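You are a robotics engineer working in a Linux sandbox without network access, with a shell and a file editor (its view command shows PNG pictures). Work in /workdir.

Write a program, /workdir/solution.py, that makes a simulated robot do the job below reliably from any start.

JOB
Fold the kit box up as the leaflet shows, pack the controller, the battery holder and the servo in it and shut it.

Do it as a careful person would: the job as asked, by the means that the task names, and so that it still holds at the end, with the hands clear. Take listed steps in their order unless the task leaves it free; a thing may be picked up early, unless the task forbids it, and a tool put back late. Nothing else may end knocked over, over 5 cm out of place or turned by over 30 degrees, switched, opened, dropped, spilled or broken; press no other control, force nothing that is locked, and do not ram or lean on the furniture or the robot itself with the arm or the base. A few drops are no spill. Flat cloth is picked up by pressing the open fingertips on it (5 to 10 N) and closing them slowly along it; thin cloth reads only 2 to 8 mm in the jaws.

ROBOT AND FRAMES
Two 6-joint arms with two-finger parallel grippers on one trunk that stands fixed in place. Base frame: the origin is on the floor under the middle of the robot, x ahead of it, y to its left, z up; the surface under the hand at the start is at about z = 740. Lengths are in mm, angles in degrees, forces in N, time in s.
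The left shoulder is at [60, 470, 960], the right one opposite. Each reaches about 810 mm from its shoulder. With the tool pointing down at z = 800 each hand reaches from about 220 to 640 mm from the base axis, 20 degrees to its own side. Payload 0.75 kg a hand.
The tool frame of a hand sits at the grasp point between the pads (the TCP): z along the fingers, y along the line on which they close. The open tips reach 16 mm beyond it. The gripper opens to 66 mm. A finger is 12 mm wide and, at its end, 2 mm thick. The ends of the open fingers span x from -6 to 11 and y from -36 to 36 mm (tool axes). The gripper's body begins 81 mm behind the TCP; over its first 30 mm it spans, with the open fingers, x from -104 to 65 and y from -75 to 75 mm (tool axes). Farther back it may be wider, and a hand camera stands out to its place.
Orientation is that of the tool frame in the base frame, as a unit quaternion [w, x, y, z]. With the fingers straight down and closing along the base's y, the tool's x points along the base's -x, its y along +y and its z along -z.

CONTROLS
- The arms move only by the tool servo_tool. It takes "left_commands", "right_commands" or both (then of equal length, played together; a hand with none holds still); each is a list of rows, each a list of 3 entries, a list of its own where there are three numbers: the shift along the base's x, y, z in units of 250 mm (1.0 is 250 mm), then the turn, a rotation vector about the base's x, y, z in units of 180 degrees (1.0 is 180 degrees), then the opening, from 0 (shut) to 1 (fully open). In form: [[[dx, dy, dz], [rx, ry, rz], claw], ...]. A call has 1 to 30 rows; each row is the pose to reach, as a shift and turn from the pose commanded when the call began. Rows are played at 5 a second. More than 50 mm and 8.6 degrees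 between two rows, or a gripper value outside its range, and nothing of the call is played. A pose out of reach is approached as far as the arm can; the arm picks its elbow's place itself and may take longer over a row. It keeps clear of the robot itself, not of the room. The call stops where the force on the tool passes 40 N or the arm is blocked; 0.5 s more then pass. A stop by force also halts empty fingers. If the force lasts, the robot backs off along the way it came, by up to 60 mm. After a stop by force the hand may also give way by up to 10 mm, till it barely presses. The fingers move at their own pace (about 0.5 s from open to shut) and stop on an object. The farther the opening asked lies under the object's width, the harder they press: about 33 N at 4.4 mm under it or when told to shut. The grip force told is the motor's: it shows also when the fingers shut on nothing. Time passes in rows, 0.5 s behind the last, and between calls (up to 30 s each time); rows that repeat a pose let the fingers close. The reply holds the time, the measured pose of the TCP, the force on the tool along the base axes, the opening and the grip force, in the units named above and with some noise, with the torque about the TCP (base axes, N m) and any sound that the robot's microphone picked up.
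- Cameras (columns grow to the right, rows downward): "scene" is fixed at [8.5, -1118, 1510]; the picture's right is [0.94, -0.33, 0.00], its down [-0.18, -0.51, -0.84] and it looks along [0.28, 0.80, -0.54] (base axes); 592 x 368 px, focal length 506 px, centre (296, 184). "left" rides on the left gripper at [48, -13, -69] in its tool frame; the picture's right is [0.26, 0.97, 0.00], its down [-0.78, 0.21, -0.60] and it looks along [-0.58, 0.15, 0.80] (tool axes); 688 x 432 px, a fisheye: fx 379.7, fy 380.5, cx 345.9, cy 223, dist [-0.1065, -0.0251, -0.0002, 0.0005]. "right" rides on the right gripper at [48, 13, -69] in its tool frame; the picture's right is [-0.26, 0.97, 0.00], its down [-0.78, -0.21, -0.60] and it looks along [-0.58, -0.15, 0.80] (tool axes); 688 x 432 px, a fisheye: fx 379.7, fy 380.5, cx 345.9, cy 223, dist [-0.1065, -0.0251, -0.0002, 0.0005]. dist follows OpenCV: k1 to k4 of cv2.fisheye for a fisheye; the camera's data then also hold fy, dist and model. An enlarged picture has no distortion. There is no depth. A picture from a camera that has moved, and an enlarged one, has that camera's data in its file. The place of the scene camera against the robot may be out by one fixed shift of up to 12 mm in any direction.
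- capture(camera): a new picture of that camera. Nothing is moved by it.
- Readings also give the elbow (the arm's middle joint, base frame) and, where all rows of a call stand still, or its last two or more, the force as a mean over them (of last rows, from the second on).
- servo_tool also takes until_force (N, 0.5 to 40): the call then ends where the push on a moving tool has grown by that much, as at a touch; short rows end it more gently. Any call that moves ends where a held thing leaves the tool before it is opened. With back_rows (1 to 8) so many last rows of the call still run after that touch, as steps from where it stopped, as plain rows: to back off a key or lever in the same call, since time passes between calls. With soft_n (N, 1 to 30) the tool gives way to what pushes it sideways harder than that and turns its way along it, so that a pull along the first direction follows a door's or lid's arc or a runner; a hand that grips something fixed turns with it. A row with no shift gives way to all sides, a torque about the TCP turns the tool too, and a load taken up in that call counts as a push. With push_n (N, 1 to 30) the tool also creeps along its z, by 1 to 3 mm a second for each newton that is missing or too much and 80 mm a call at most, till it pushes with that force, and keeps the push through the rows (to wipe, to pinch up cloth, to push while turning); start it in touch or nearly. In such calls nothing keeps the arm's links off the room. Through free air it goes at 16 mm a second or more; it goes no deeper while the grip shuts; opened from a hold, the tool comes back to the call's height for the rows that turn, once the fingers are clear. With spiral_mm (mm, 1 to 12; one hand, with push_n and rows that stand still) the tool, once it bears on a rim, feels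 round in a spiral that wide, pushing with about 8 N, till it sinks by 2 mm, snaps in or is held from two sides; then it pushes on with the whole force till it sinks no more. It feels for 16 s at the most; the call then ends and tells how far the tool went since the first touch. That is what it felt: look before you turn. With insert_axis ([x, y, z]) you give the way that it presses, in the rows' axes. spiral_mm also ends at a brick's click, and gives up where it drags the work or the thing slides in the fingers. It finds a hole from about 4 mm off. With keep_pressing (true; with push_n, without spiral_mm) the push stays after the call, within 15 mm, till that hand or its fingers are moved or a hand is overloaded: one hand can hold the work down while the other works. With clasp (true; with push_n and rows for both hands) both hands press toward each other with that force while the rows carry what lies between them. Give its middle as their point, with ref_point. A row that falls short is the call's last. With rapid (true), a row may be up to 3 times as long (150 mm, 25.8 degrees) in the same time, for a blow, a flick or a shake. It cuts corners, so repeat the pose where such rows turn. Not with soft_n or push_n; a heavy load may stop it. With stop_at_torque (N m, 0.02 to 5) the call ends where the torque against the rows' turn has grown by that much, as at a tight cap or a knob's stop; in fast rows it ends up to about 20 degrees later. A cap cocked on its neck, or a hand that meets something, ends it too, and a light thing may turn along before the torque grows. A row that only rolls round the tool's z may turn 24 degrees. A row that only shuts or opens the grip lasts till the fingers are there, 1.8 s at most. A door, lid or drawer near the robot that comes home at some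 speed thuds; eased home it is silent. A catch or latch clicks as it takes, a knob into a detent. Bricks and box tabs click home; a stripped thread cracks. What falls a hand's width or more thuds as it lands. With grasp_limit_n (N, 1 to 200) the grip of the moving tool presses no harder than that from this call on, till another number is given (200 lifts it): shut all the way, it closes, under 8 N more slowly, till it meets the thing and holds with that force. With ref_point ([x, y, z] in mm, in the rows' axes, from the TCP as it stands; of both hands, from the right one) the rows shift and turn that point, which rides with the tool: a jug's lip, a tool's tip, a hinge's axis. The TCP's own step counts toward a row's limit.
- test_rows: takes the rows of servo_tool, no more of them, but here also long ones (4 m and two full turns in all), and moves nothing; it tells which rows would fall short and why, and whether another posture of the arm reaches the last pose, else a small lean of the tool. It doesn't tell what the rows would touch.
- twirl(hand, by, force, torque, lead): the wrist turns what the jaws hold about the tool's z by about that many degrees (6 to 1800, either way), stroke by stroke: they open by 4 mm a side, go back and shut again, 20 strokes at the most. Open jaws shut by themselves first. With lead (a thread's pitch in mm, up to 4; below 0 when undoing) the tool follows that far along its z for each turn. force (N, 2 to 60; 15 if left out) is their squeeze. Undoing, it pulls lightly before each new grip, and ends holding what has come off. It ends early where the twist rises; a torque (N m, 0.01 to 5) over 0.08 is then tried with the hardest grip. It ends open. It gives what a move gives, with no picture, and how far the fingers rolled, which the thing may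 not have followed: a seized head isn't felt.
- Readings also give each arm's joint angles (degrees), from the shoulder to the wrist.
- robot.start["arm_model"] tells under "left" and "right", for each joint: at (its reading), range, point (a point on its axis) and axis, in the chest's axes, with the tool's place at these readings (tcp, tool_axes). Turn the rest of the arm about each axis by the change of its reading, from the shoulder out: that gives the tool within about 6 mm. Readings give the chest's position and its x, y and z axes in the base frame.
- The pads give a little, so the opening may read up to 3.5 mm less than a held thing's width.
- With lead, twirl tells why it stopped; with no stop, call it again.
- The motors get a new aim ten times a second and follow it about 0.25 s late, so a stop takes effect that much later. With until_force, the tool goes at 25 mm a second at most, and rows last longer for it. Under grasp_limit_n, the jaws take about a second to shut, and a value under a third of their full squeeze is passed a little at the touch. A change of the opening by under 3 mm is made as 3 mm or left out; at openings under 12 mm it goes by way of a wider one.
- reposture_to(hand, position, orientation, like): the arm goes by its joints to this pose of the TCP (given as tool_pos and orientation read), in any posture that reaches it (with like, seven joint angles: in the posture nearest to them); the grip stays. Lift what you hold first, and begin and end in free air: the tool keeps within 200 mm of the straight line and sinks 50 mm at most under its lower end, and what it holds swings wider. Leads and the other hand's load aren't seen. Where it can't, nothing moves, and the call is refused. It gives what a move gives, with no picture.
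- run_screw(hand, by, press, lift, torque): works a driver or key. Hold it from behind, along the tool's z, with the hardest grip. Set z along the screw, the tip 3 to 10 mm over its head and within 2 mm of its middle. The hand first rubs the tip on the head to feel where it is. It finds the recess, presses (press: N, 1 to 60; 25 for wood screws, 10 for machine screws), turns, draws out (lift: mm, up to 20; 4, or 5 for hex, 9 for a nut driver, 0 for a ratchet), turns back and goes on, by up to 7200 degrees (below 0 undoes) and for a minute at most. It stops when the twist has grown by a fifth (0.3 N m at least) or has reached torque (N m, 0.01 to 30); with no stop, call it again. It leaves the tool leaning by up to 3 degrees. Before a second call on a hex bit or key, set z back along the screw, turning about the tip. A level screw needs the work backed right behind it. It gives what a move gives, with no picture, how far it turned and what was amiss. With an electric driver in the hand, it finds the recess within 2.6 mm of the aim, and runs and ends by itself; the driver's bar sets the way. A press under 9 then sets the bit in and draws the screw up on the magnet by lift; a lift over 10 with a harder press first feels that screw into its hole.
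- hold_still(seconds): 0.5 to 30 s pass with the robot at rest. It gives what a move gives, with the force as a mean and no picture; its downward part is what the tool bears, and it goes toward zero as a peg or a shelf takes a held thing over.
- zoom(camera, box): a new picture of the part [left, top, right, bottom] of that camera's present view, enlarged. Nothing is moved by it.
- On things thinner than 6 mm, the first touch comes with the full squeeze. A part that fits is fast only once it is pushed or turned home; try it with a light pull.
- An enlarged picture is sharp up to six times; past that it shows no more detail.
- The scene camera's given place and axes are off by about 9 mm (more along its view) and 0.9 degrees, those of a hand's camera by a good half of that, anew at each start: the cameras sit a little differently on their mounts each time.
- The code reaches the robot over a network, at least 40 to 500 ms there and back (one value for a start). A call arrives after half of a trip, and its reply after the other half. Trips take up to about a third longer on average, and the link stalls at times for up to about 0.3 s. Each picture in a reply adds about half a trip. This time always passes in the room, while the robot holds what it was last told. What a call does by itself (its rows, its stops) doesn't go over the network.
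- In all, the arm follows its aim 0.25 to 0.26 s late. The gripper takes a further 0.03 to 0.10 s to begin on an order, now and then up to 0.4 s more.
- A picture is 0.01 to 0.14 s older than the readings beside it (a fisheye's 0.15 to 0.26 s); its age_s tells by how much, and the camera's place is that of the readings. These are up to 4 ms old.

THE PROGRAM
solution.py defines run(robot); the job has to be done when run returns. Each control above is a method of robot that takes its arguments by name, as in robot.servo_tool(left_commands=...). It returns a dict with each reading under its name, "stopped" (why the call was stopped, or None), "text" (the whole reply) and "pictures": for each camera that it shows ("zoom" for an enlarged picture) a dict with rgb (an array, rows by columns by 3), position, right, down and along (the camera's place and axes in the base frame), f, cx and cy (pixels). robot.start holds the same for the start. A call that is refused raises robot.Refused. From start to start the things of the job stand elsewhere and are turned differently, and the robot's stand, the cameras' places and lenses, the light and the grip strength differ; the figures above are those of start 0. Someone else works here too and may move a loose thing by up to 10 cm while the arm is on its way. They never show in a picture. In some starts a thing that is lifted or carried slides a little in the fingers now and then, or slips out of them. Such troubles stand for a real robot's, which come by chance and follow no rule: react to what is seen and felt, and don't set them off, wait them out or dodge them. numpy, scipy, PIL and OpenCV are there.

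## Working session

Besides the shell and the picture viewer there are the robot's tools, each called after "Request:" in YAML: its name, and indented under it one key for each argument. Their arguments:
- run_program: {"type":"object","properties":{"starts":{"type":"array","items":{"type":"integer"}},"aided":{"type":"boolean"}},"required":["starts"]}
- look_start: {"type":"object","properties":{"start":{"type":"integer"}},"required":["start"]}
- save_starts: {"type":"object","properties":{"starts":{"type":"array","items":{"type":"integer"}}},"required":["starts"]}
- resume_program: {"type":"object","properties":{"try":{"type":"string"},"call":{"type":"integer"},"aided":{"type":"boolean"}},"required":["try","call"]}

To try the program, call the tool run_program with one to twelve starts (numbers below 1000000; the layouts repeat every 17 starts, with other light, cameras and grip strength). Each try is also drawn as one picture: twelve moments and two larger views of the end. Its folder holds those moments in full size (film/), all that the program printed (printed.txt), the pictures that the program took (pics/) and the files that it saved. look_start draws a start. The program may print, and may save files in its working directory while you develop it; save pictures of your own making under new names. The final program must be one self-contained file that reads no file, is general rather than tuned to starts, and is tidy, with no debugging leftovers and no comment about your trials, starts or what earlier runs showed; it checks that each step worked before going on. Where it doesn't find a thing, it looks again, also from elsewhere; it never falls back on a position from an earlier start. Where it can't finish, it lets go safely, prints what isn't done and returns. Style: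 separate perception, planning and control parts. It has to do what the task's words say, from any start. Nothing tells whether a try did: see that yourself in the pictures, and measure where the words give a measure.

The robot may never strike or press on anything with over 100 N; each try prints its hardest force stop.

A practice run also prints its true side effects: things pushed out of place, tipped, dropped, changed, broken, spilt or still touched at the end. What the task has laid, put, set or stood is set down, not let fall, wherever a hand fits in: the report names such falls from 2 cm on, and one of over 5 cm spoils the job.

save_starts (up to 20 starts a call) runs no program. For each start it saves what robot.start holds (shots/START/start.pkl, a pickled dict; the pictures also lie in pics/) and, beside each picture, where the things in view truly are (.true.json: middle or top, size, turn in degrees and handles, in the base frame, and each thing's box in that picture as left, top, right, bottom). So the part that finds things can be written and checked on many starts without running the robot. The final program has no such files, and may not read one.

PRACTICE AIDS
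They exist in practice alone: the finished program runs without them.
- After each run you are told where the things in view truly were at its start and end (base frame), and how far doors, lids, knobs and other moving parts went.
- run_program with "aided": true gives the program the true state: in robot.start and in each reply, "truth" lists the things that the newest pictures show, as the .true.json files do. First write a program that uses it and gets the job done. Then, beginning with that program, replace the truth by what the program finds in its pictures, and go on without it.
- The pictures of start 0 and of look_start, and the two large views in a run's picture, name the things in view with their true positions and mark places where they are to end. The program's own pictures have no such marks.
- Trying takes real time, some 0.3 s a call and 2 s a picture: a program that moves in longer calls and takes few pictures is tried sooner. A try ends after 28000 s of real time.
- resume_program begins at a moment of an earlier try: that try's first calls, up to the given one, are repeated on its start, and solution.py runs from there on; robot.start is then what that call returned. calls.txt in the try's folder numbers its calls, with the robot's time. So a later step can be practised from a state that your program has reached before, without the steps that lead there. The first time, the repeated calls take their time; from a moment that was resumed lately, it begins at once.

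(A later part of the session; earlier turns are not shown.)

```bash
cd /workdir && ls -la . src dev && wc -l src/*.py dev/*.py
```

```text
.:
total 92
drwxr-xr-x  8 agent agent  4096 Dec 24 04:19 .
drwxr-xr-x 22 root  root   4096 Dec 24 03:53 ..
drwxr-xr-x  2 agent agent  4096 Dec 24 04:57 dev
drwxr-xr-x  2 agent agent  4096 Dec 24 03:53 pics
drwxr-xr-x 25 agent agent  4096 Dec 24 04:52 runs
drwxr-xr-x 19 agent agent  4096 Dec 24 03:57 shots
-rw-r--r--  1 agent agent   984 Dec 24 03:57 show.py
-rw-r--r--  1 agent agent 52505 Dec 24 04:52 solution.py
drwxr-xr-x  2 agent agent  4096 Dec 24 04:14 src
drwxr-xr-x  3 agent agent  4096 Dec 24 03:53 start0

dev:
total 1736
drwxr-xr-x 2 agent agent    4096 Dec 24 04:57 .
drwxr-xr-x 8 agent agent    4096 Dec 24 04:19 ..
-rw-r--r-- 1 agent agent     371 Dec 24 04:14 build.py
-rw-r--r-- 1 agent agent    1083 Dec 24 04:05 cal1.py
-rw-r--r-- 1 agent agent    2534 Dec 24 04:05 cal2.py
-rw-r--r-- 1 agent agent    1138 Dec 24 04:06 cal3.py
-rw-r--r-- 1 agent agent    1354 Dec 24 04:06 cal4.py
-rw-r--r-- 1 agent agent     462 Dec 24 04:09 cal5.py
-rw-r--r-- 1 agent agent     237 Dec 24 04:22 core.py
-rw-r--r-- 1 agent agent    2358 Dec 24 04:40 e1.py
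-rw-r--r-- 1 agent agent    4178 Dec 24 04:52 exp.py
-rw-r--r-- 1 agent agent     819 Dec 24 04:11 fing1.py
-rw-r--r-- 1 agent agent    2810 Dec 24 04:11 fing2.py
-rw-r--r-- 1 agent agent     964 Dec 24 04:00 geo.py
-rw-r--r-- 1 agent agent    3201 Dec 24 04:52 harness.py
-rw-r--r-- 1 agent agent    1274 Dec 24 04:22 id1.py
-rw-r--r-- 1 agent agent    1440 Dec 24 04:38 id2.py
-rw-r--r-- 1 agent agent     915 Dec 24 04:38 id3.py
-rw-r--r-- 1 agent agent    2076 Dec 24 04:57 id4.py
-rwxr-xr-x 1 agent agent      44 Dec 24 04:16 last.sh
-rw-r--r-- 1 agent agent    2127 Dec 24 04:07 lib0.py
-rw-r--r-- 1 agent agent     626 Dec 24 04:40 mont.py
-rw-r--r-- 1 agent agent     770 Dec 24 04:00 ortho0.py
-rw-r--r-- 1 agent agent 1664448 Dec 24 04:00 ortho4.png
-rw-r--r-- 1 agent agent     888 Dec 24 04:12 plat.py
-rw-r--r-- 1 agent agent     774 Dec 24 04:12 top1.py
-rw-r--r-- 1 agent agent    2820 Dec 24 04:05 vis0.py

src:
total 40
drwxr-xr-x 2 agent agent 4096 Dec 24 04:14 .
drwxr-xr-x 8 agent agent 4096 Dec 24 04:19 ..
-rw-r--r-- 1 agent agent 9104 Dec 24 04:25 a_model.py
-rw-r--r-- 1 agent agent 9804 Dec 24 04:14 b_perception.py
-rw-r--r-- 1 agent agent 6868 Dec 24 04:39 c_control.py
  243 src/a_model.py
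  207 src/b_perception.py
  146 src/c_control.py
    7 dev/build.py
   15 dev/cal1.py
   34 dev/cal2.py
   18 dev/cal3.py
   22 dev/cal4.py
   10 dev/cal5.py
    4 dev/core.py
   33 dev/e1.py
   58 dev/exp.py
   11 dev/fing1.py
   37 dev/fing2.py
   15 dev/geo.py
   46 dev/harness.py
   16 dev/id1.py
   20 dev/id2.py
   16 dev/id3.py
   32 dev/id4.py
   37 dev/lib0.py
   10 dev/mont.py
   15 dev/ortho0.py
   12 dev/plat.py
   11 dev/top1.py
   38 dev/vis0.py
 1113 total
```

```bash
cd /workdir && cat src/a_model.py src/c_control.py
```

```text
"""Folds a roll-end kit box, packs three parts in it and shuts it.

Parts of this file: models (arms, hands, box), perception, control, planning, job.
The box frame has its origin in the middle of the box's floor, on the table: u runs
across the box away from the robot, v towards the double front wall, z up.
"""
from collections import namedtuple

import cv2
import numpy as np
from scipy.ndimage import map_coordinates
from scipy.optimize import least_squares
from scipy.spatial.transform import Rotation

# ----------------------------------------------------------------------------------------
# Models: frames
# ----------------------------------------------------------------------------------------

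TABLE_Z = 740.0
UP = np.array([0.0, 0.0, 1.0])
DOWN = np.diag([-1.0, 1.0, -1.0])


class Failed(Exception):
    """A step of the job cannot be completed."""


def turn(vector):
    """Rotation matrix of a rotation vector in degrees."""
    return cv2.Rodrigues(np.radians(np.asarray(vector, float)))[0]


def turn_of(matrix):
    """Rotation vector in degrees of a rotation matrix."""
    return Rotation.from_matrix(matrix).as_rotvec(degrees=True)


def about_y(angle):
    return turn([0, angle, 0])


def about_z(angle):
    return turn([0, 0, angle])


def sin(angle):
    return np.sin(np.radians(angle))


def cos(angle):
    return np.cos(np.radians(angle))


def heading(x, y):
    return np.degrees(np.arctan2(y, x))


def wrap(angle, period=360.0):
    return (angle + period / 2) % period - period / 2


def unit(vectors):
    return vectors / (np.linalg.norm(vectors, axis=-1, keepdims=True) + 1e-12)


class Pose:
    """A rigid frame: origin p and axes R."""

    def __init__(self, p=(0, 0, 0), R=np.eye(3)):
        self.p, self.R = np.array(p, float), np.array(R, float)

    def __matmul__(self, other):
        return Pose(self.p + self.R @ other.p, self.R @ other.R)

    def inverse(self):
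        return Pose(-self.p @ self.R, self.R.T)

    def apply(self, points):
        return np.asarray(points, float) @ self.R.T + self.p

    def local(self, points):
        return (np.asarray(points, float) - self.p) @ self.R

    def shifted(self, shift):
        return Pose(self.p + shift, self.R)

    def nudged(self, twist):
        """Shifted by twist[:3] and turned about its own origin by twist[3:]."""
        return Pose(self.p + twist[:3], turn(twist[3:]) @ self.R)

    def twist_to(self, other):
        return np.r_[other.p - self.p, turn_of(other.R @ self.R.T)]


def on_table(place):
    """Frame on the table for a place (x, y, yaw)."""
    return Pose([place[0], place[1], TABLE_Z], about_z(place[2]))


# ----------------------------------------------------------------------------------------
# Models: arms and hands. A hand's pose is that of the point midway between its fingertips.
# ----------------------------------------------------------------------------------------

SIDES = {"left": -1, "right": 1}
UPPER_ARM = np.array([60.0, 0.0, 300.0])
FOREARM = 300.0
TCP_TO_TIP = np.array([2.5, 0.0, 16.0])
WRIST_TO_TIP = TCP_TO_TIP + [0.0, 0.0, 199.7]
FULL_OPENING = 66.0
JOINT_LOW = np.array([-170.0, -100.0, 20.0, -170.0, 10.0, -172.0])
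JOINT_HIGH = np.array([170.0, 68.0, 175.0, 170.0, 124.0, 172.0])
JOINT_STIFFNESS = np.array([58.0, 52.0, 79.0, 21.0, 21.0, 15.0])  # N mm per square degree


def shoulder(side):
    return np.array([60.0, -470.0 * side, 960.0])


def forward(side, q):
    """Hand pose for the six joint angles."""
    R = about_z(side * q[0]) @ about_y(q[1])
    elbow = shoulder(side) + R @ UPPER_ARM
    R = R @ about_y(q[2])
    wrist = elbow + FOREARM * R[:, 2]
    R = R @ about_z(side * q[3]) @ about_y(q[4]) @ about_z(side * q[5])
    return Pose(wrist + R @ WRIST_TO_TIP, R)


def jacobian(side, q):
    """Shift and turn of the hand for a degree of each joint."""
    pose = forward(side, q)
    return np.array([pose.twist_to(forward(side, q + step)) for step in np.eye(6) * 0.01]).T * 100


def inverse(side, pose):
    """Joint angles, elbow up, for a hand pose; the arm is stretched if it is too far."""
    wrist = pose.p - pose.R @ WRIST_TO_TIP - shoulder(side)
    upper, crank = np.linalg.norm(UPPER_ARM), heading(UPPER_ARM[2], UPPER_ARM[0])
    reach = min(np.linalg.norm(wrist), upper + FOREARM - 0.01)
    bend = np.degrees(np.arccos((reach**2 - upper**2 - FOREARM**2) / (2 * upper * FOREARM)))
    rise = np.degrees(np.arccos((reach**2 + upper**2 - FOREARM**2) / (2 * upper * reach)))
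    swing = heading(wrist[0], wrist[1])
    lean = heading(wrist[2], np.hypot(wrist[0], wrist[1])) - rise
    M = (about_z(swing) @ about_y(lean + bend)).T @ pose.R
    pitch = heading(M[2, 2], np.hypot(M[0, 2], M[1, 2]))
    return np.array([side * swing, lean - crank, bend + crank,
                     side * heading(M[0, 2], M[1, 2]), pitch, side * heading(-M[2, 0], M[2, 1])])


def joint_margin(q):
    """Degrees by which the joint nearest to the end of its range stays within it."""
    return min((q - JOINT_LOW).min(), (JOINT_HIGH - q).min())


def read_pose(reply, name):
    """Hand pose as the motors tell it."""
    w, x, y, z = reply[name + "_orientation"]
    return Pose(reply[name + "_tool_pos"], Rotation.from_quat([x, y, z, w]).as_matrix()) @ Pose(TCP_TO_TIP)


def finger_outline(opening):
    """Points on the fingers' edges as the hand camera sees them, the edges' directions and
    a point within each finger, in the hand's frame."""
    points, along, within = [], [], []
    for s in (-1, 1):
        y = s * opening / 2
        edges = (([5.0, y + 2.35 * s, 0], [0.202, 0.43 * s, -1], np.linspace(2, 36, 14)),
                 ([-4.8, y - 0.12 * s, 0], [-0.368, 0.104 * s, -1], np.linspace(2, 50, 16)),
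                 ([0, y - 0.12 * s, 0], [1, 0, 0], np.linspace(-3, 3, 8)))
        for start, direction, steps in edges:
            points += [np.array(start) + step * np.array(direction) for step in steps]
            along += [direction] * len(steps)
            within += [[0, y + 2 * s, -10]] * len(steps)
    return np.array(points), np.array(along, float), np.array(within, float)


# ----------------------------------------------------------------------------------------
# Models: the box, as panels that hinge on each other. Outlines are those of the flat blank.
# ----------------------------------------------------------------------------------------

CARD = 2.8
HALF_WIDTH = 91.5
HALF_DEPTH = 86.6
WALL = 51.0
EAR_CREASE = 83.2
INNER_CREASE = 144.5
WING_CREASE = 86.8
WING = 42.2
LID = 163.0
FLAP = 43.4
LID_CREASE = HALF_DEPTH + WALL
FLAP_CREASE = LID_CREASE + LID

Panel = namedtuple("Panel", "parent crease outward outline")


def _panel(parent, crease, outward, outline, mirror=1):
    flip = np.array([mirror, 1, 1])
    return Panel(parent, np.array([*crease, CARD / 2]) * flip, np.array([*outward, 0.0]) * flip,
                 np.array([(*corner, CARD / 2) for corner in outline[::mirror]]) * flip)


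def _both_halves(half):
    return half + [(-u, v) for u, v in half[::-1]]


def _panels():
    panels = {
        "floor": _panel(None, (0, 0), (0, 1), _both_halves([(91.5, -86.6), (91.5, 86.6)])),
        "front": _panel("floor", (0, HALF_DEPTH), (0, 1), _both_halves([(92.5, 86.6), (92.5, 137.6)])),
        "top": _panel("front", (0, LID_CREASE), (0, 1), _both_halves([(88.5, 137.6), (88.2, 144.5)])),
        "inner": _panel("top", (0, INNER_CREASE), (0, 1), _both_halves(
            [(88.2, 144.5), (85.5, 195.4), (67, 195.4), (65, 198.2), (35, 198.2), (33, 195.4)])),
        "back": _panel("floor", (0, -HALF_DEPTH), (0, -1), _both_halves([(91, -137.6), (91, -86.6)])),
        "lid": _panel("back", (0, -LID_CREASE), (0, -1), _both_halves([(86.8, -300.6), (86.8, -137.6)])),
        "flap": _panel("lid", (0, -FLAP_CREASE), (0, -1), _both_halves([(70, -344), (82, -300.6)])),
    }
    for s, name in ((1, "far"), (-1, "near")):
        side = name + " side"
        panels[side] = _panel("floor", (HALF_WIDTH, 0), (1, 0),
                              [(91.5, -83.2), (142.3, -83.2), (142.3, 83.2), (91.5, 83.2)], s)
        panels[name + " front ear"] = _panel(side, (118, EAR_CREASE), (0, 1), [
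            (94.7, 83.2), (140, 83.2), (140, 125), (130, 144.5), (94.7, 144.5)], s)
        panels[name + " back ear"] = _panel(side, (118, -EAR_CREASE), (0, -1), [
            (94.7, -142), (130, -142), (140, -122.5), (140, -83.2), (94.7, -83.2)], s)
        panels[name + " wing"] = _panel("lid", (WING_CREASE, -219), (1, 0), [
            (86.8, -295), (129, -278.5), (129, -192), (114, -164), (103.5, -152), (96, -147), (86.8, -145)], s)
    return panels


PANELS = _panels()
HINGES = [name for name in PANELS if name != "floor"]
NAMES = {1: "far", -1: "near"}


def panel_frames(angles):
    """For each panel the motion from the flat blank to its folded place, in the box frame."""
    frames = {"floor": Pose()}
    for name in HINGES:
        panel = PANELS[name]
        R = turn(angles[name] * np.array([panel.outward[1], -panel.outward[0], 0.0]))
        frames[name] = frames[panel.parent] @ Pose(panel.crease - R @ panel.crease, R)
    return frames


# ----------------------------------------------------------------------------------------
# Control
# ----------------------------------------------------------------------------------------

Waypoint = namedtuple("Waypoint", "pose opening speed push", defaults=[np.zeros(3)])
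ROWS_PER_SECOND = 5
ROWS_PER_CALL = 30
FAST, BRISK, SLOW, CREEP = 130.0, 70.0, 35.0, 15.0


class Trailing:
    """Learns how far an arm's joints come to rest from their command.

    A joint stays behind by its friction's play and the shoulder sags. The command itself is
    known only up to a fixed shift and turn, since rows are relative. A Kalman filter estimates
    [shift 3, turn 3, play 6, bias 6, sag 1] from the ends of moves through free air."""

    def __init__(self, side):
        self.side = side
        self.x = np.r_[0, 0, 6, np.zeros(3), 0.2, 1.25, 0.5, 0.3, 0.35, 0.3, np.zeros(6), 0.8]
        self.P = np.diag(np.r_[3, 3, 6, [0.2] * 3, 0.05, 0.2, 0.15, [0.08] * 3, [0.15] * 6, 0.4] ** 2)

    def model(self, q, sense):
        """Matrix from the state to the joints' offsets."""
        pose, back = forward(self.side, q), np.linalg.inv(jacobian(self.side, q))
        return np.hstack([back[:, :3], back[:, 3:] @ pose.R, -np.diag(sense), np.eye(6), self.lever(pose)[:, None]])

    def lever(self, pose):
        wrist = pose.p - 170 * pose.R[:, 2] - shoulder(self.side)
        return np.eye(6)[1] * np.hypot(wrist[0], wrist[1]) / 500

    def command(self, q, sense, push):
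        """Pose to command so that the joints, turning in the given sense, arrive at q and the
        fingertips push with the given force."""
        aim = q + self.x[6:12] * sense - self.x[12:18] - self.x[18] * self.lever(forward(self.side, q))
        if push.any():
            aim += push @ jacobian(self.side, q)[:3] / JOINT_STIFFNESS
        pose = forward(self.side, aim)
        return Pose(pose.p - self.x[:3], pose.R @ turn(-self.x[3:6]))

    def learn(self, wanted, sense, reached):
        H = self.model(wanted, sense)
        noise = np.array([0.1, 0.15, 0.25, 0.3, 0.3, 0.3]) + (sense == 0) * self.x[6:12]
        gain = self.P @ H.T @ np.linalg.inv(H @ self.P @ H.T + np.diag(noise**2))
        self.x = self.x + gain @ (reached - wanted)
        self.P = self.P - gain @ H @ self.P + np.diag(np.r_[[0.02] * 3, np.zeros(9), [0.0005] * 6, 0])

    def doubt_command(self):
        self.P[:6, :6] += np.diag([3.0] * 3 + [0.4] * 3) ** 2


class Arm:
    """One arm: turns paths of the true hand into rows for the motors."""

    def __init__(self, name, start, calibration):
        self.name, self.side, self.calibration = name, SIDES[name], calibration
        self.trailing = Trailing(self.side)
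        self.note(start)
        self.commanded = Pose(read_pose(start, name).p, DOWN)
        self.goal, self.opening, self.push = self.pose, min(self.width, FULL_OPENING), np.zeros(3)
        self.wanted, self.sense = self.q, np.zeros(6)

    def note(self, reply):
        self.q = inverse(self.side, read_pose(reply, self.name))
        self.width = reply[self.name + "_gripper_width"]
        self.force = np.array(reply[self.name + "_force"])

    @property
    def pose(self):
        """Where the hand truly is."""
        return self.calibration.hand(self.q)

    def margin(self, pose):
        return joint_margin(self.calibration.joints(pose))

    def sample(self, path):
        """Hand poses and openings along the path, one for each row."""
        samples, pose, opening, push = [], self.goal, self.opening, self.push
        for point in path:
            twist = pose.twist_to(point.pose)
            length = max(np.linalg.norm(twist[:3]), 3.0 * np.linalg.norm(twist[3:]))
            count = max(1, int(np.ceil(length / point.speed * ROWS_PER_SECOND - 0.2)))
            samples += [(pose.nudged(twist * part), point.opening, push + (point.push - push) * part)
                        for part in np.arange(1, count + 1) / count]
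            pose, opening, push = point.pose, point.opening, point.push
        return samples

    def rows(self, samples):
        """Rows for one call, each joint led by its play."""
        rows, origin = [], self.commanded @ Pose(-TCP_TO_TIP)
        for pose, opening, push in samples:
            q = self.calibration.joints(pose)
            moving = np.abs(q - self.wanted) > 0.04
            self.sense = np.where(moving, np.sign(q - self.wanted), self.sense)
            self.wanted = np.where(moving, q, self.wanted)
            self.commanded = self.trailing.command(self.wanted, self.sense, push)
            twist = origin.twist_to(self.commanded @ Pose(-TCP_TO_TIP))
            rows.append([(twist[:3] / 250).tolist(), (twist[3:] / 180).tolist(), opening / FULL_OPENING])
            self.goal, self.opening, self.push = pose, opening, push
        return rows

    def restart(self):
        """Carry on from where the hand is: a stop leaves a command that holds it there."""
        self.trailing.doubt_command()
        self.goal, self.push, self.wanted, self.sense = self.pose, np.zeros(3), self.q, np.zeros(6)
        self.commanded = self.trailing.command(self.q, self.sense, self.push)


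class Motion:
    """Plays paths on one arm or on both together."""

    def __init__(self, robot, calibrations):
        self.robot = robot
        self.arms = {name: Arm(name, robot.start, calibrations[name]) for name in SIDES}
        self.heard = ""

    def play(self, paths, free=False, **options):
        """Follow {arm name: [Waypoint]}. With free, the paths end in free air and the arms'
        trailing is learnt there. Returns whether the paths were played to their ends."""
        samples = {name: self.arms[name].sample(path) for name, path in paths.items()}
        count = max(map(len, samples.values())) + (2 if free else 0)
        for name, poses in samples.items():
            poses += [poses[-1]] * (count - len(poses))
            if min(self.arms[name].margin(pose) for pose, _, _ in poses) < min(0, joint_margin(self.arms[name].q)):
                raise Failed(f"the {name} arm cannot reach")
        self.heard = ""
        calls = -(-count // ROWS_PER_CALL)
        for chunk in np.array_split(np.arange(count), calls):
            rows = {name + "_commands": self.arms[name].rows([poses[k] for k in chunk]) for name, poses in samples.items()}
            reply = self.robot.servo_tool(rapid=True, **rows, **options)
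            self.note(reply)
            if reply["stopped"]:
                for arm in self.arms.values():
                    arm.restart()
                return False
        for name in paths if free else ():
            arm = self.arms[name]
            arm.trailing.learn(arm.wanted, arm.sense, arm.q)
        return True

    def note(self, reply):
        self.heard += reply["text"]
        for arm in self.arms.values():
            arm.note(reply)
```

```bash
cd /workdir && cat src/b_perception.py dev/harness.py dev/build.py dev/e1.py
```

```text
# ----------------------------------------------------------------------------------------
# Perception: pictures and calibration
# ----------------------------------------------------------------------------------------

class Picture:
    """A picture with its lens and the camera pose that came with it."""

    def __init__(self, camera, data):
        self.camera = camera
        self.rgb = np.asarray(data["rgb"])
        axes = np.stack([data["right"], data["down"], data["along"]], axis=1)
        self.told = Pose(data["position"], Rotation.from_matrix(axes).as_matrix())
        self.focal = np.array([data["f"], data.get("fy", data["f"])])
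        self.fisheye = data.get("dist") if data.get("model") == "fisheye" else None
        self.centre = np.array([data["cx"], data["cy"]]) - (0.5 if self.fisheye is None else 0.0)

    def project(self, points):
        """Pixels of points in the camera's frame."""
        if self.fisheye is None:
            return self.centre + self.focal * points[..., :2] / np.maximum(points[..., 2:], 1.0)
        radius = np.hypot(points[..., :1], points[..., 1:2]) + 1e-9
        angle = np.minimum(np.arctan2(radius, points[..., 2:]), 1.3)
        bent = angle * np.polyval([*self.fisheye[::-1], 1.0], angle**2)
        return self.centre + self.focal * points[..., :2] * bent / radius

    def profiles(self, pixels, normals, reach):
        """Colours along the normals through the pixels, every half pixel."""
        steps = np.arange(-reach, reach + 0.1, 0.5)
        at = (pixels[:, None] + steps[None, :, None] * normals[:, None]).astype(np.float32)
        smooth = cv2.GaussianBlur(self.rgb.astype(np.float32), (0, 0), 0.7)
        return steps, cv2.remap(smooth, at[..., 0], at[..., 1], cv2.INTER_LINEAR, borderValue=(np.nan,) * 3)


def edge_normals(project, points, along, outside):
    """Pixels of edge points and the edges' normals there, towards the outside points."""
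    pixels = project(points)
    tangent = unit(project(points + along) - pixels)
    normals = np.stack([tangent[:, 1], -tangent[:, 0]], axis=1)
    return pixels, normals * np.where(((project(outside) - pixels) * normals).sum(1) < 0, -1, 1)[:, None]


def strongest_step(picture, pixels, normals, reach, strength):
    """Along each normal the place where strength(inside, just inside, just outside, outside)
    of the colours peaks, and that peak."""
    steps, colours = picture.profiles(pixels, normals, reach + 4)
    score = np.nan_to_num(strength(colours[:, :-16], colours[:, 6:-10], colours[:, 10:-6], colours[:, 16:]))
    best, row = score.argmax(1).clip(1, score.shape[1] - 2), np.arange(len(score))
    before, peak, after = score[row, best - 1], score[row, best], score[row, best + 1]
    fine = np.clip(0.25 * (before - after) / (before - 2 * peak + after - 1e-6), -0.25, 0.25)
    return pixels + normals * (steps[best + 8] + fine)[:, None], peak * (peak >= before) * (peak >= after)


def brightness(rgb):
    return rgb @ np.float32([0.4, 0.5, 0.1])


def is_table(rgb):
    red, green, blue = np.moveaxis(np.float32(rgb), -1, 0)
    return (red > 1.3 * green) & (red > 1.3 * blue) & (red > 45) & (green < 2.1 * blue)


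def is_pale(rgb):
    rgb = np.float32(rgb)
    return (rgb.min(-1) > 0.62 * rgb.max(-1)) & (rgb[..., 1] > 85)


class Calibration:
    """How one arm and its camera differ from what the robot tells."""

    SPREAD = np.r_[1.2, 0.8, 0.8, 2.5, 2.5, 2.0, [2.0] * 3, 0.4, 0.4, 0.4, 0.4, [0.6] * 3, [0.25] * 3]

    def __init__(self, name, start):
        self.side = SIDES[name]
        self.told_mount = read_pose(start, name).inverse() @ Picture(name, start["pictures"][name]).told
        self.mount = self.told_mount
        self.errors = np.zeros(len(self.SPREAD))

    def hand(self, q, errors=None):
        """True hand pose for the motors' angles. The errors are the joints' zeros, the shift
        and tilt of the arm's foot, the bending of two links and the camera's seat."""
        e = self.errors if errors is None else errors
        bending = np.array([0, e[11] * (q[1] - 35) / 30, e[12] * (q[2] - 75) / 30, 0, 0, 0])
        foot = Pose(shoulder(self.side))
        return foot.nudged(np.r_[e[6:11], 0]) @ foot.inverse() @ forward(self.side, q + e[:6] + bending)

    def joints(self, pose):
        """The motors' angles for a true hand pose."""
        ideal = inverse(self.side, pose)
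        q = ideal - self.errors[:6]
        for _ in range(2):
            q = q + wrap(ideal - inverse(self.side, self.hand(q)))
        return q

    def joints_at(self, picture):
        return inverse(self.side, picture.told @ self.told_mount.inverse())

    def camera(self, q, errors=None):
        e = self.errors if errors is None else errors
        return self.hand(q, e) @ Pose().nudged(e[13:]) @ self.mount

    def seat_camera(self, picture):
        """Find how the camera sits from the outline of the fully open fingers."""
        points, along, within = finger_outline(FULL_OPENING)
        twist, weights = np.zeros(6), 0.3 / np.array([4, 4, 6, 0.5, 0.5, 0.5])

        def seen(twist, at=points):
            return picture.project(self.told_mount.nudged(twist).local(at))

        def off_finger(inside, near, far, _):
            return brightness(far - near) * (brightness(inside) < 65)

        for reach in (40, 25, 12, 6, 3):
            pixels, normals = edge_normals(lambda at: seen(twist, at), points, along, within)
            found, peak = strongest_step(picture, pixels, -normals, reach, off_finger)
            fit = least_squares(lambda t: np.r_[((seen(t) - found) * normals).sum(1)[peak > 15], t * weights],
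                                twist, loss="soft_l1", f_scale=reach / 10)
            twist = fit.x
        if (np.abs(fit.fun[:-6]) < 0.8).sum() < 0.75 * len(points):
            return False
        self.mount = self.told_mount.nudged(twist)
        return True


def blank_outline():
    """Points on the flat blank's upper rim, with directions along it and out of it."""
    points, along = [], []
    contours = [panel.outline[:, :2].astype(np.float32) for panel in PANELS.values()]
    for panel in PANELS.values():
        for a, b in zip(panel.outline, np.roll(panel.outline, -1, axis=0)):
            length, direction = np.linalg.norm(b - a), unit(b - a)
            for step in np.linspace(4, length - 4, int(length / 5)) if length > 10 else ():
                point = a + step * direction
                beyond = point + 6 * np.cross(direction, UP)
                if all(cv2.pointPolygonTest(contour, beyond[:2].tolist(), False) < 0 for contour in contours):
                    points.append(point + UP * CARD / 2)
                    along.append(direction)
    return np.array(points), np.array(along), np.cross(along, UP)


Sighting = namedtuple("Sighting", "camera covariance count")


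def sight_blank(picture, camera, reaches=(45, 30, 20, 12, 6, 3)):
    """The camera's pose in the flat blank's frame, refined from a guess by the blank's rim."""
    points, along, outward = blank_outline()
    twist, weights = np.zeros(6), 1 / np.array([30, 30, 30, 6, 6, 6])

    def seen(twist, at=points):
        return picture.project(camera.nudged(twist).local(at))

    def off_card(inside, near, far, outside):
        return (near - far)[..., 1] * is_pale(inside) * is_table(outside)

    for reach in reaches:
        pixels, normals = edge_normals(lambda at: seen(twist, at), points, along, points + outward)
        found, peak = strongest_step(picture, pixels, normals, reach, off_card)
        fit = least_squares(lambda t: np.r_[((seen(t) - found) * normals).sum(1)[peak > 20], t * weights * reach / 3],
                            twist, loss="cauchy", f_scale=reach / 6)
        twist = fit.x
    return Sighting(camera.nudged(twist), np.linalg.inv(fit.jac.T @ fit.jac + np.diag(weights**2)),
                    int((np.abs(fit.fun[:-6]) < 1.0).sum()))


class Survey:
    """Fits both arms' calibrations and the flat blank's places to all sightings of it."""

    SCATTER = np.diag([1.0] * 3 + [0.25] * 3) ** 2

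    def __init__(self, calibrations):
        self.calibrations = calibrations
        self.places, self.sightings = [], []

    def new_place(self, guess):
        self.places.append(np.array(guess, float))

    def add(self, picture):
        calibration = self.calibrations[picture.camera]
        q = calibration.joints_at(picture)
        sighting = sight_blank(picture, on_table(self.places[-1]).inverse() @ calibration.camera(q))
        if sighting.count < 50:
            return False
        whiten = np.linalg.inv(np.linalg.cholesky(sighting.covariance + self.SCATTER))
        self.sightings.append((picture.camera, q, len(self.places) - 1, sighting.camera, whiten))
        self.solve()
        return True

    def solve(self):
        size = len(Calibration.SPREAD)

        def unpack(x):
            return dict(zip(SIDES, x[:2 * size].reshape(2, size))), x[2 * size:].reshape(-1, 3)

        def residuals(x):
            errors, places = unpack(x)
            misfits = [whiten @ seen.twist_to(on_table(places[k]).inverse() @ self.calibrations[name].camera(q, errors[name]))
                       for name, q, k, seen, whiten in self.sightings]
            return np.concatenate(misfits + [e / Calibration.SPREAD for e in errors.values()]
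                                  + [0.001 * np.ravel(places - self.places)])

        start = np.concatenate([self.calibrations[name].errors for name in SIDES] + self.places)
        fit = least_squares(residuals, start, loss="soft_l1", f_scale=2.0, max_nfev=12)
        errors, places = unpack(fit.x)
        self.places, self.misfit = list(places), fit.fun[:6 * len(self.sightings)].reshape(-1, 6)
        for name in SIDES:
            self.calibrations[name].errors = errors[name]


import pickle, base64, traceback
np.set_printoptions(precision=1, suppress=True, linewidth=200)
TRUE={'right side':'ns','left side':'fs','right front ear':'nfe','left front ear':'ffe','right back ear':'nbe','left back ear':'fbe','front wall':'front','wall top':'top','inner wall':'inner','back wall':'back','lid':'lid','right lid wing':'nw','left lid wing':'fw','lid flap':'flap'}
_log=open('log.txt','w')
def log(*a): print(*a,file=_log,flush=True)
STD=('stopped','text','t','truth','pictures','chest position','chest axes','taken')
class Spy:
    def __init__(s,robot): s.r=robot; s.start=robot.start; s.Refused=robot.Refused; s.n=0; s.k=0; s.pics=[]; s.truth=robot.start.get('truth'); s.scene=robot.start['pictures'].get('scene')
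    def __getstate__(s): return dict(n=s.n,k=s.k,scene={**s.scene,'rgb':np.zeros((1,1,3))})
    def __setstate__(s,d): s.__dict__.update(d)
    def __getattr__(s,name):
        if name.startswith('__'): raise AttributeError(name)
        def f(**kw):
            r=getattr(s.r,name)(**kw); s.n+=1; s.truth=r.get('truth'); s.lastr=r
            odd=[f'{k}: {v}' for k,v in r.items() if k not in STD and not k.startswith(('left_','right_')) and 'joints allow' not in k and 'times' not in k and not k.startswith('stop')]
            if r['stopped'] or odd: log('  !!',s.n,(r['stopped'] or '')[:200],odd)
            for c,p in r['pictures'].items(): s.pics.append((s.n,kw.get('camera'),p,s.truth))
            return r
        return f
    def true(s):
        t={x['name']:x for x in s.truth or []}; b=t.get('kit box')
        return (f"box {b['centre']} {wrap(b['yaw']+180):.0f} tilt {b['tilt']} " if b else '')+' '.join(f"{v}={t['kit box '+k]['now']:.0f}" for k,v in TRUE.items() if 'kit box '+k in t)
    def snap(s,label,at,size=330):
        pic=Picture('scene',s.scene); d=pic.told.local(at); u,v=pic.project(d); w=size/2*pic.focal[0]/d[2]
        p=s.zoom(camera='scene',box=[int(max(0,u-w)),int(max(0,v-w*.62)),int(min(592,u+w)),int(min(368,v+w*.62))])['pictures']['zoom']
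        s.k+=1; cv2.imwrite(f's{s.k:02d}_{label}.png',p['rgb'][...,::-1]); log(f'[{s.n}] s{s.k} {label}:',s.true())
    def save(s,name,obj):
        pickle.dump((s.n,obj),open(f'state_{name}.pkl','wb')); log('STATE',name,'call',s.n)
    def close(s): pickle.dump(s.pics,open('pics.pkl','wb')); pickle.dump(REC,open('rec.pkl','wb'))
def restore(robot):
    n,obj=pickle.loads(base64.b64decode(STATE)); spy=obj.robot; spy.r=robot; spy.Refused=robot.Refused; spy.pics=[]; spy.truth=None; spy.start=robot.start
    return obj
import sys,types
_m=types.ModuleType('kit'); sys.modules['kit']=_m
def register():
    for k,v in list(globals().items()):
        if isinstance(v,type) and v.__module__==Pose.__init__.__module__ or isinstance(v,type) and issubclass(v,tuple) and hasattr(v,'_fields'):
            v.__module__='kit'; setattr(_m,k,v)
REC=[]
_note=Motion.note
def _rec(s,reply):
    _note(s,reply)
    for n,a in s.arms.items(): REC.append(dict(call=s.robot.n,t=reply['t'],n=n,cmd=(a.commanded.p,a.commanded.R),wanted=a.wanted,sense=a.sense,push=a.push,q=a.q,F=np.array(reply[n+'_force']),T=np.array(reply[n+'_ft_torque']),stop=reply['stopped'],text=reply['text']))
Motion.note=_rec
import sys,glob,base64
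src=''.join(open(f).read() for f in sorted(glob.glob('/workdir/src/*.py')))
if len(sys.argv)>1:
    src+=open('/workdir/dev/harness.py').read()
    src+='STATE=%r\n'%(base64.b64encode(open(sys.argv[2],'rb').read()) if len(sys.argv)>2 else None)
    src+=open(sys.argv[1]).read()
open('/workdir/solution.py','w').write(src); compile(src,'s','exec')
def attitude(yaw,lu=0,lv=0): return turn([-lv,lu,0])@about_z(yaw)@DOWN
class X:
    def __init__(s,robot):
        s.robot=robot; s.cal={n:Calibration(n,robot.start) for n in SIDES}; s.m=Motion(robot,s.cal); s.survey=Survey(s.cal)
    def W(s,p,R,g,v=FAST,F=(0,0,0),f=0):
        at=np.array([0,f*g/2,0]); low=min((R@(np.array([xx,ss*(g/2+t),0])-at))[2] for xx in(-4.8,5) for ss in(-1,1) for t in(0,2.35))
        return Waypoint(on_table(s.place)@Pose(np.array(p,float)-UP*low,R)@Pose(-at),g,v,on_table(s.place).R@np.array(F,float))
    def truebox(s):
        b=[t for t in s.robot.truth if t['name']=='kit box'][0]; return np.array([*b['centre'][:2],wrap(b['yaw']+180)])
    def pic(s,n): return Picture(n,s.robot.capture(camera=n)['pictures'][n])
    def go(s,free=False,o={},**paths):
        s.m.play(paths,free,**o)
        for n in paths:
            a=s.m.arms[n]; B=on_table(s.place); log(' ',s.robot.n,n,'at',B.local(a.pose.p),'err',B.local(a.pose.p)-B.local(a.goal.p),a.goal.twist_to(a.pose)[3:],'F',a.force@B.R,'w',a.width,getattr(s.robot,'lastr',{}).get(n+'_finger_force'))
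    def snap(s,l,p=(0,0,20),size=420): s.robot.snap(l,on_table(s.place).apply(p),size)
def setup(robot):
    register(); robot=Spy(robot); x=X(robot); W=x.W
    for n in SIDES: x.cal[n].seat_camera(Picture(n,robot.start['pictures'][n]))
    b=[t for t in robot.truth if t['name']=='kit box'][0]; x.place=np.array([*b['centre'][:2],wrap(b['yaw']+180)]); x.survey.new_place(x.place)
    y=x.place[1]; x.place=np.array([360,0,0.]); yl=max(y+170,20)
    for L,R in ((((-60,yl-20,150),(-45,0,0)),((-60,y-160,150),(45,0,0))),(((60,yl+30,120),(-115,5,20)),((80,y-180,120),(120,10,-15))),(((0,yl,110),(-90,0,10)),((0,y-130,110),(80,0,-5)))):
        x.m.play(dict(left=[W(L[0],attitude(*L[1]),66)],right=[W(R[0],attitude(*R[1]),66)]),True)
        for n in SIDES: x.survey.add(x.pic(n))
    for d in ((14,10,-14),(-10,14,12),(-14,-12,-12),(12,-14,12),(0,0,-14),(-12,0,0),(12,0,12),(0,0,0)):
        x.m.play(dict(left=[W(np.add(L[0],d),attitude(*L[1]),66,SLOW)],right=[W(np.add(R[0],d),attitude(*R[1]),66,SLOW)]),True)
    x.place=x.survey.places[-1]; log(x.place)
    robot.save('setup',x)
    return x
def run(robot):
    register(); x=restore(robot) if STATE else setup(robot)
    try: exp(x,x.W,x.robot)
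    except Exception: log(traceback.format_exc())
    x.robot.close()
```

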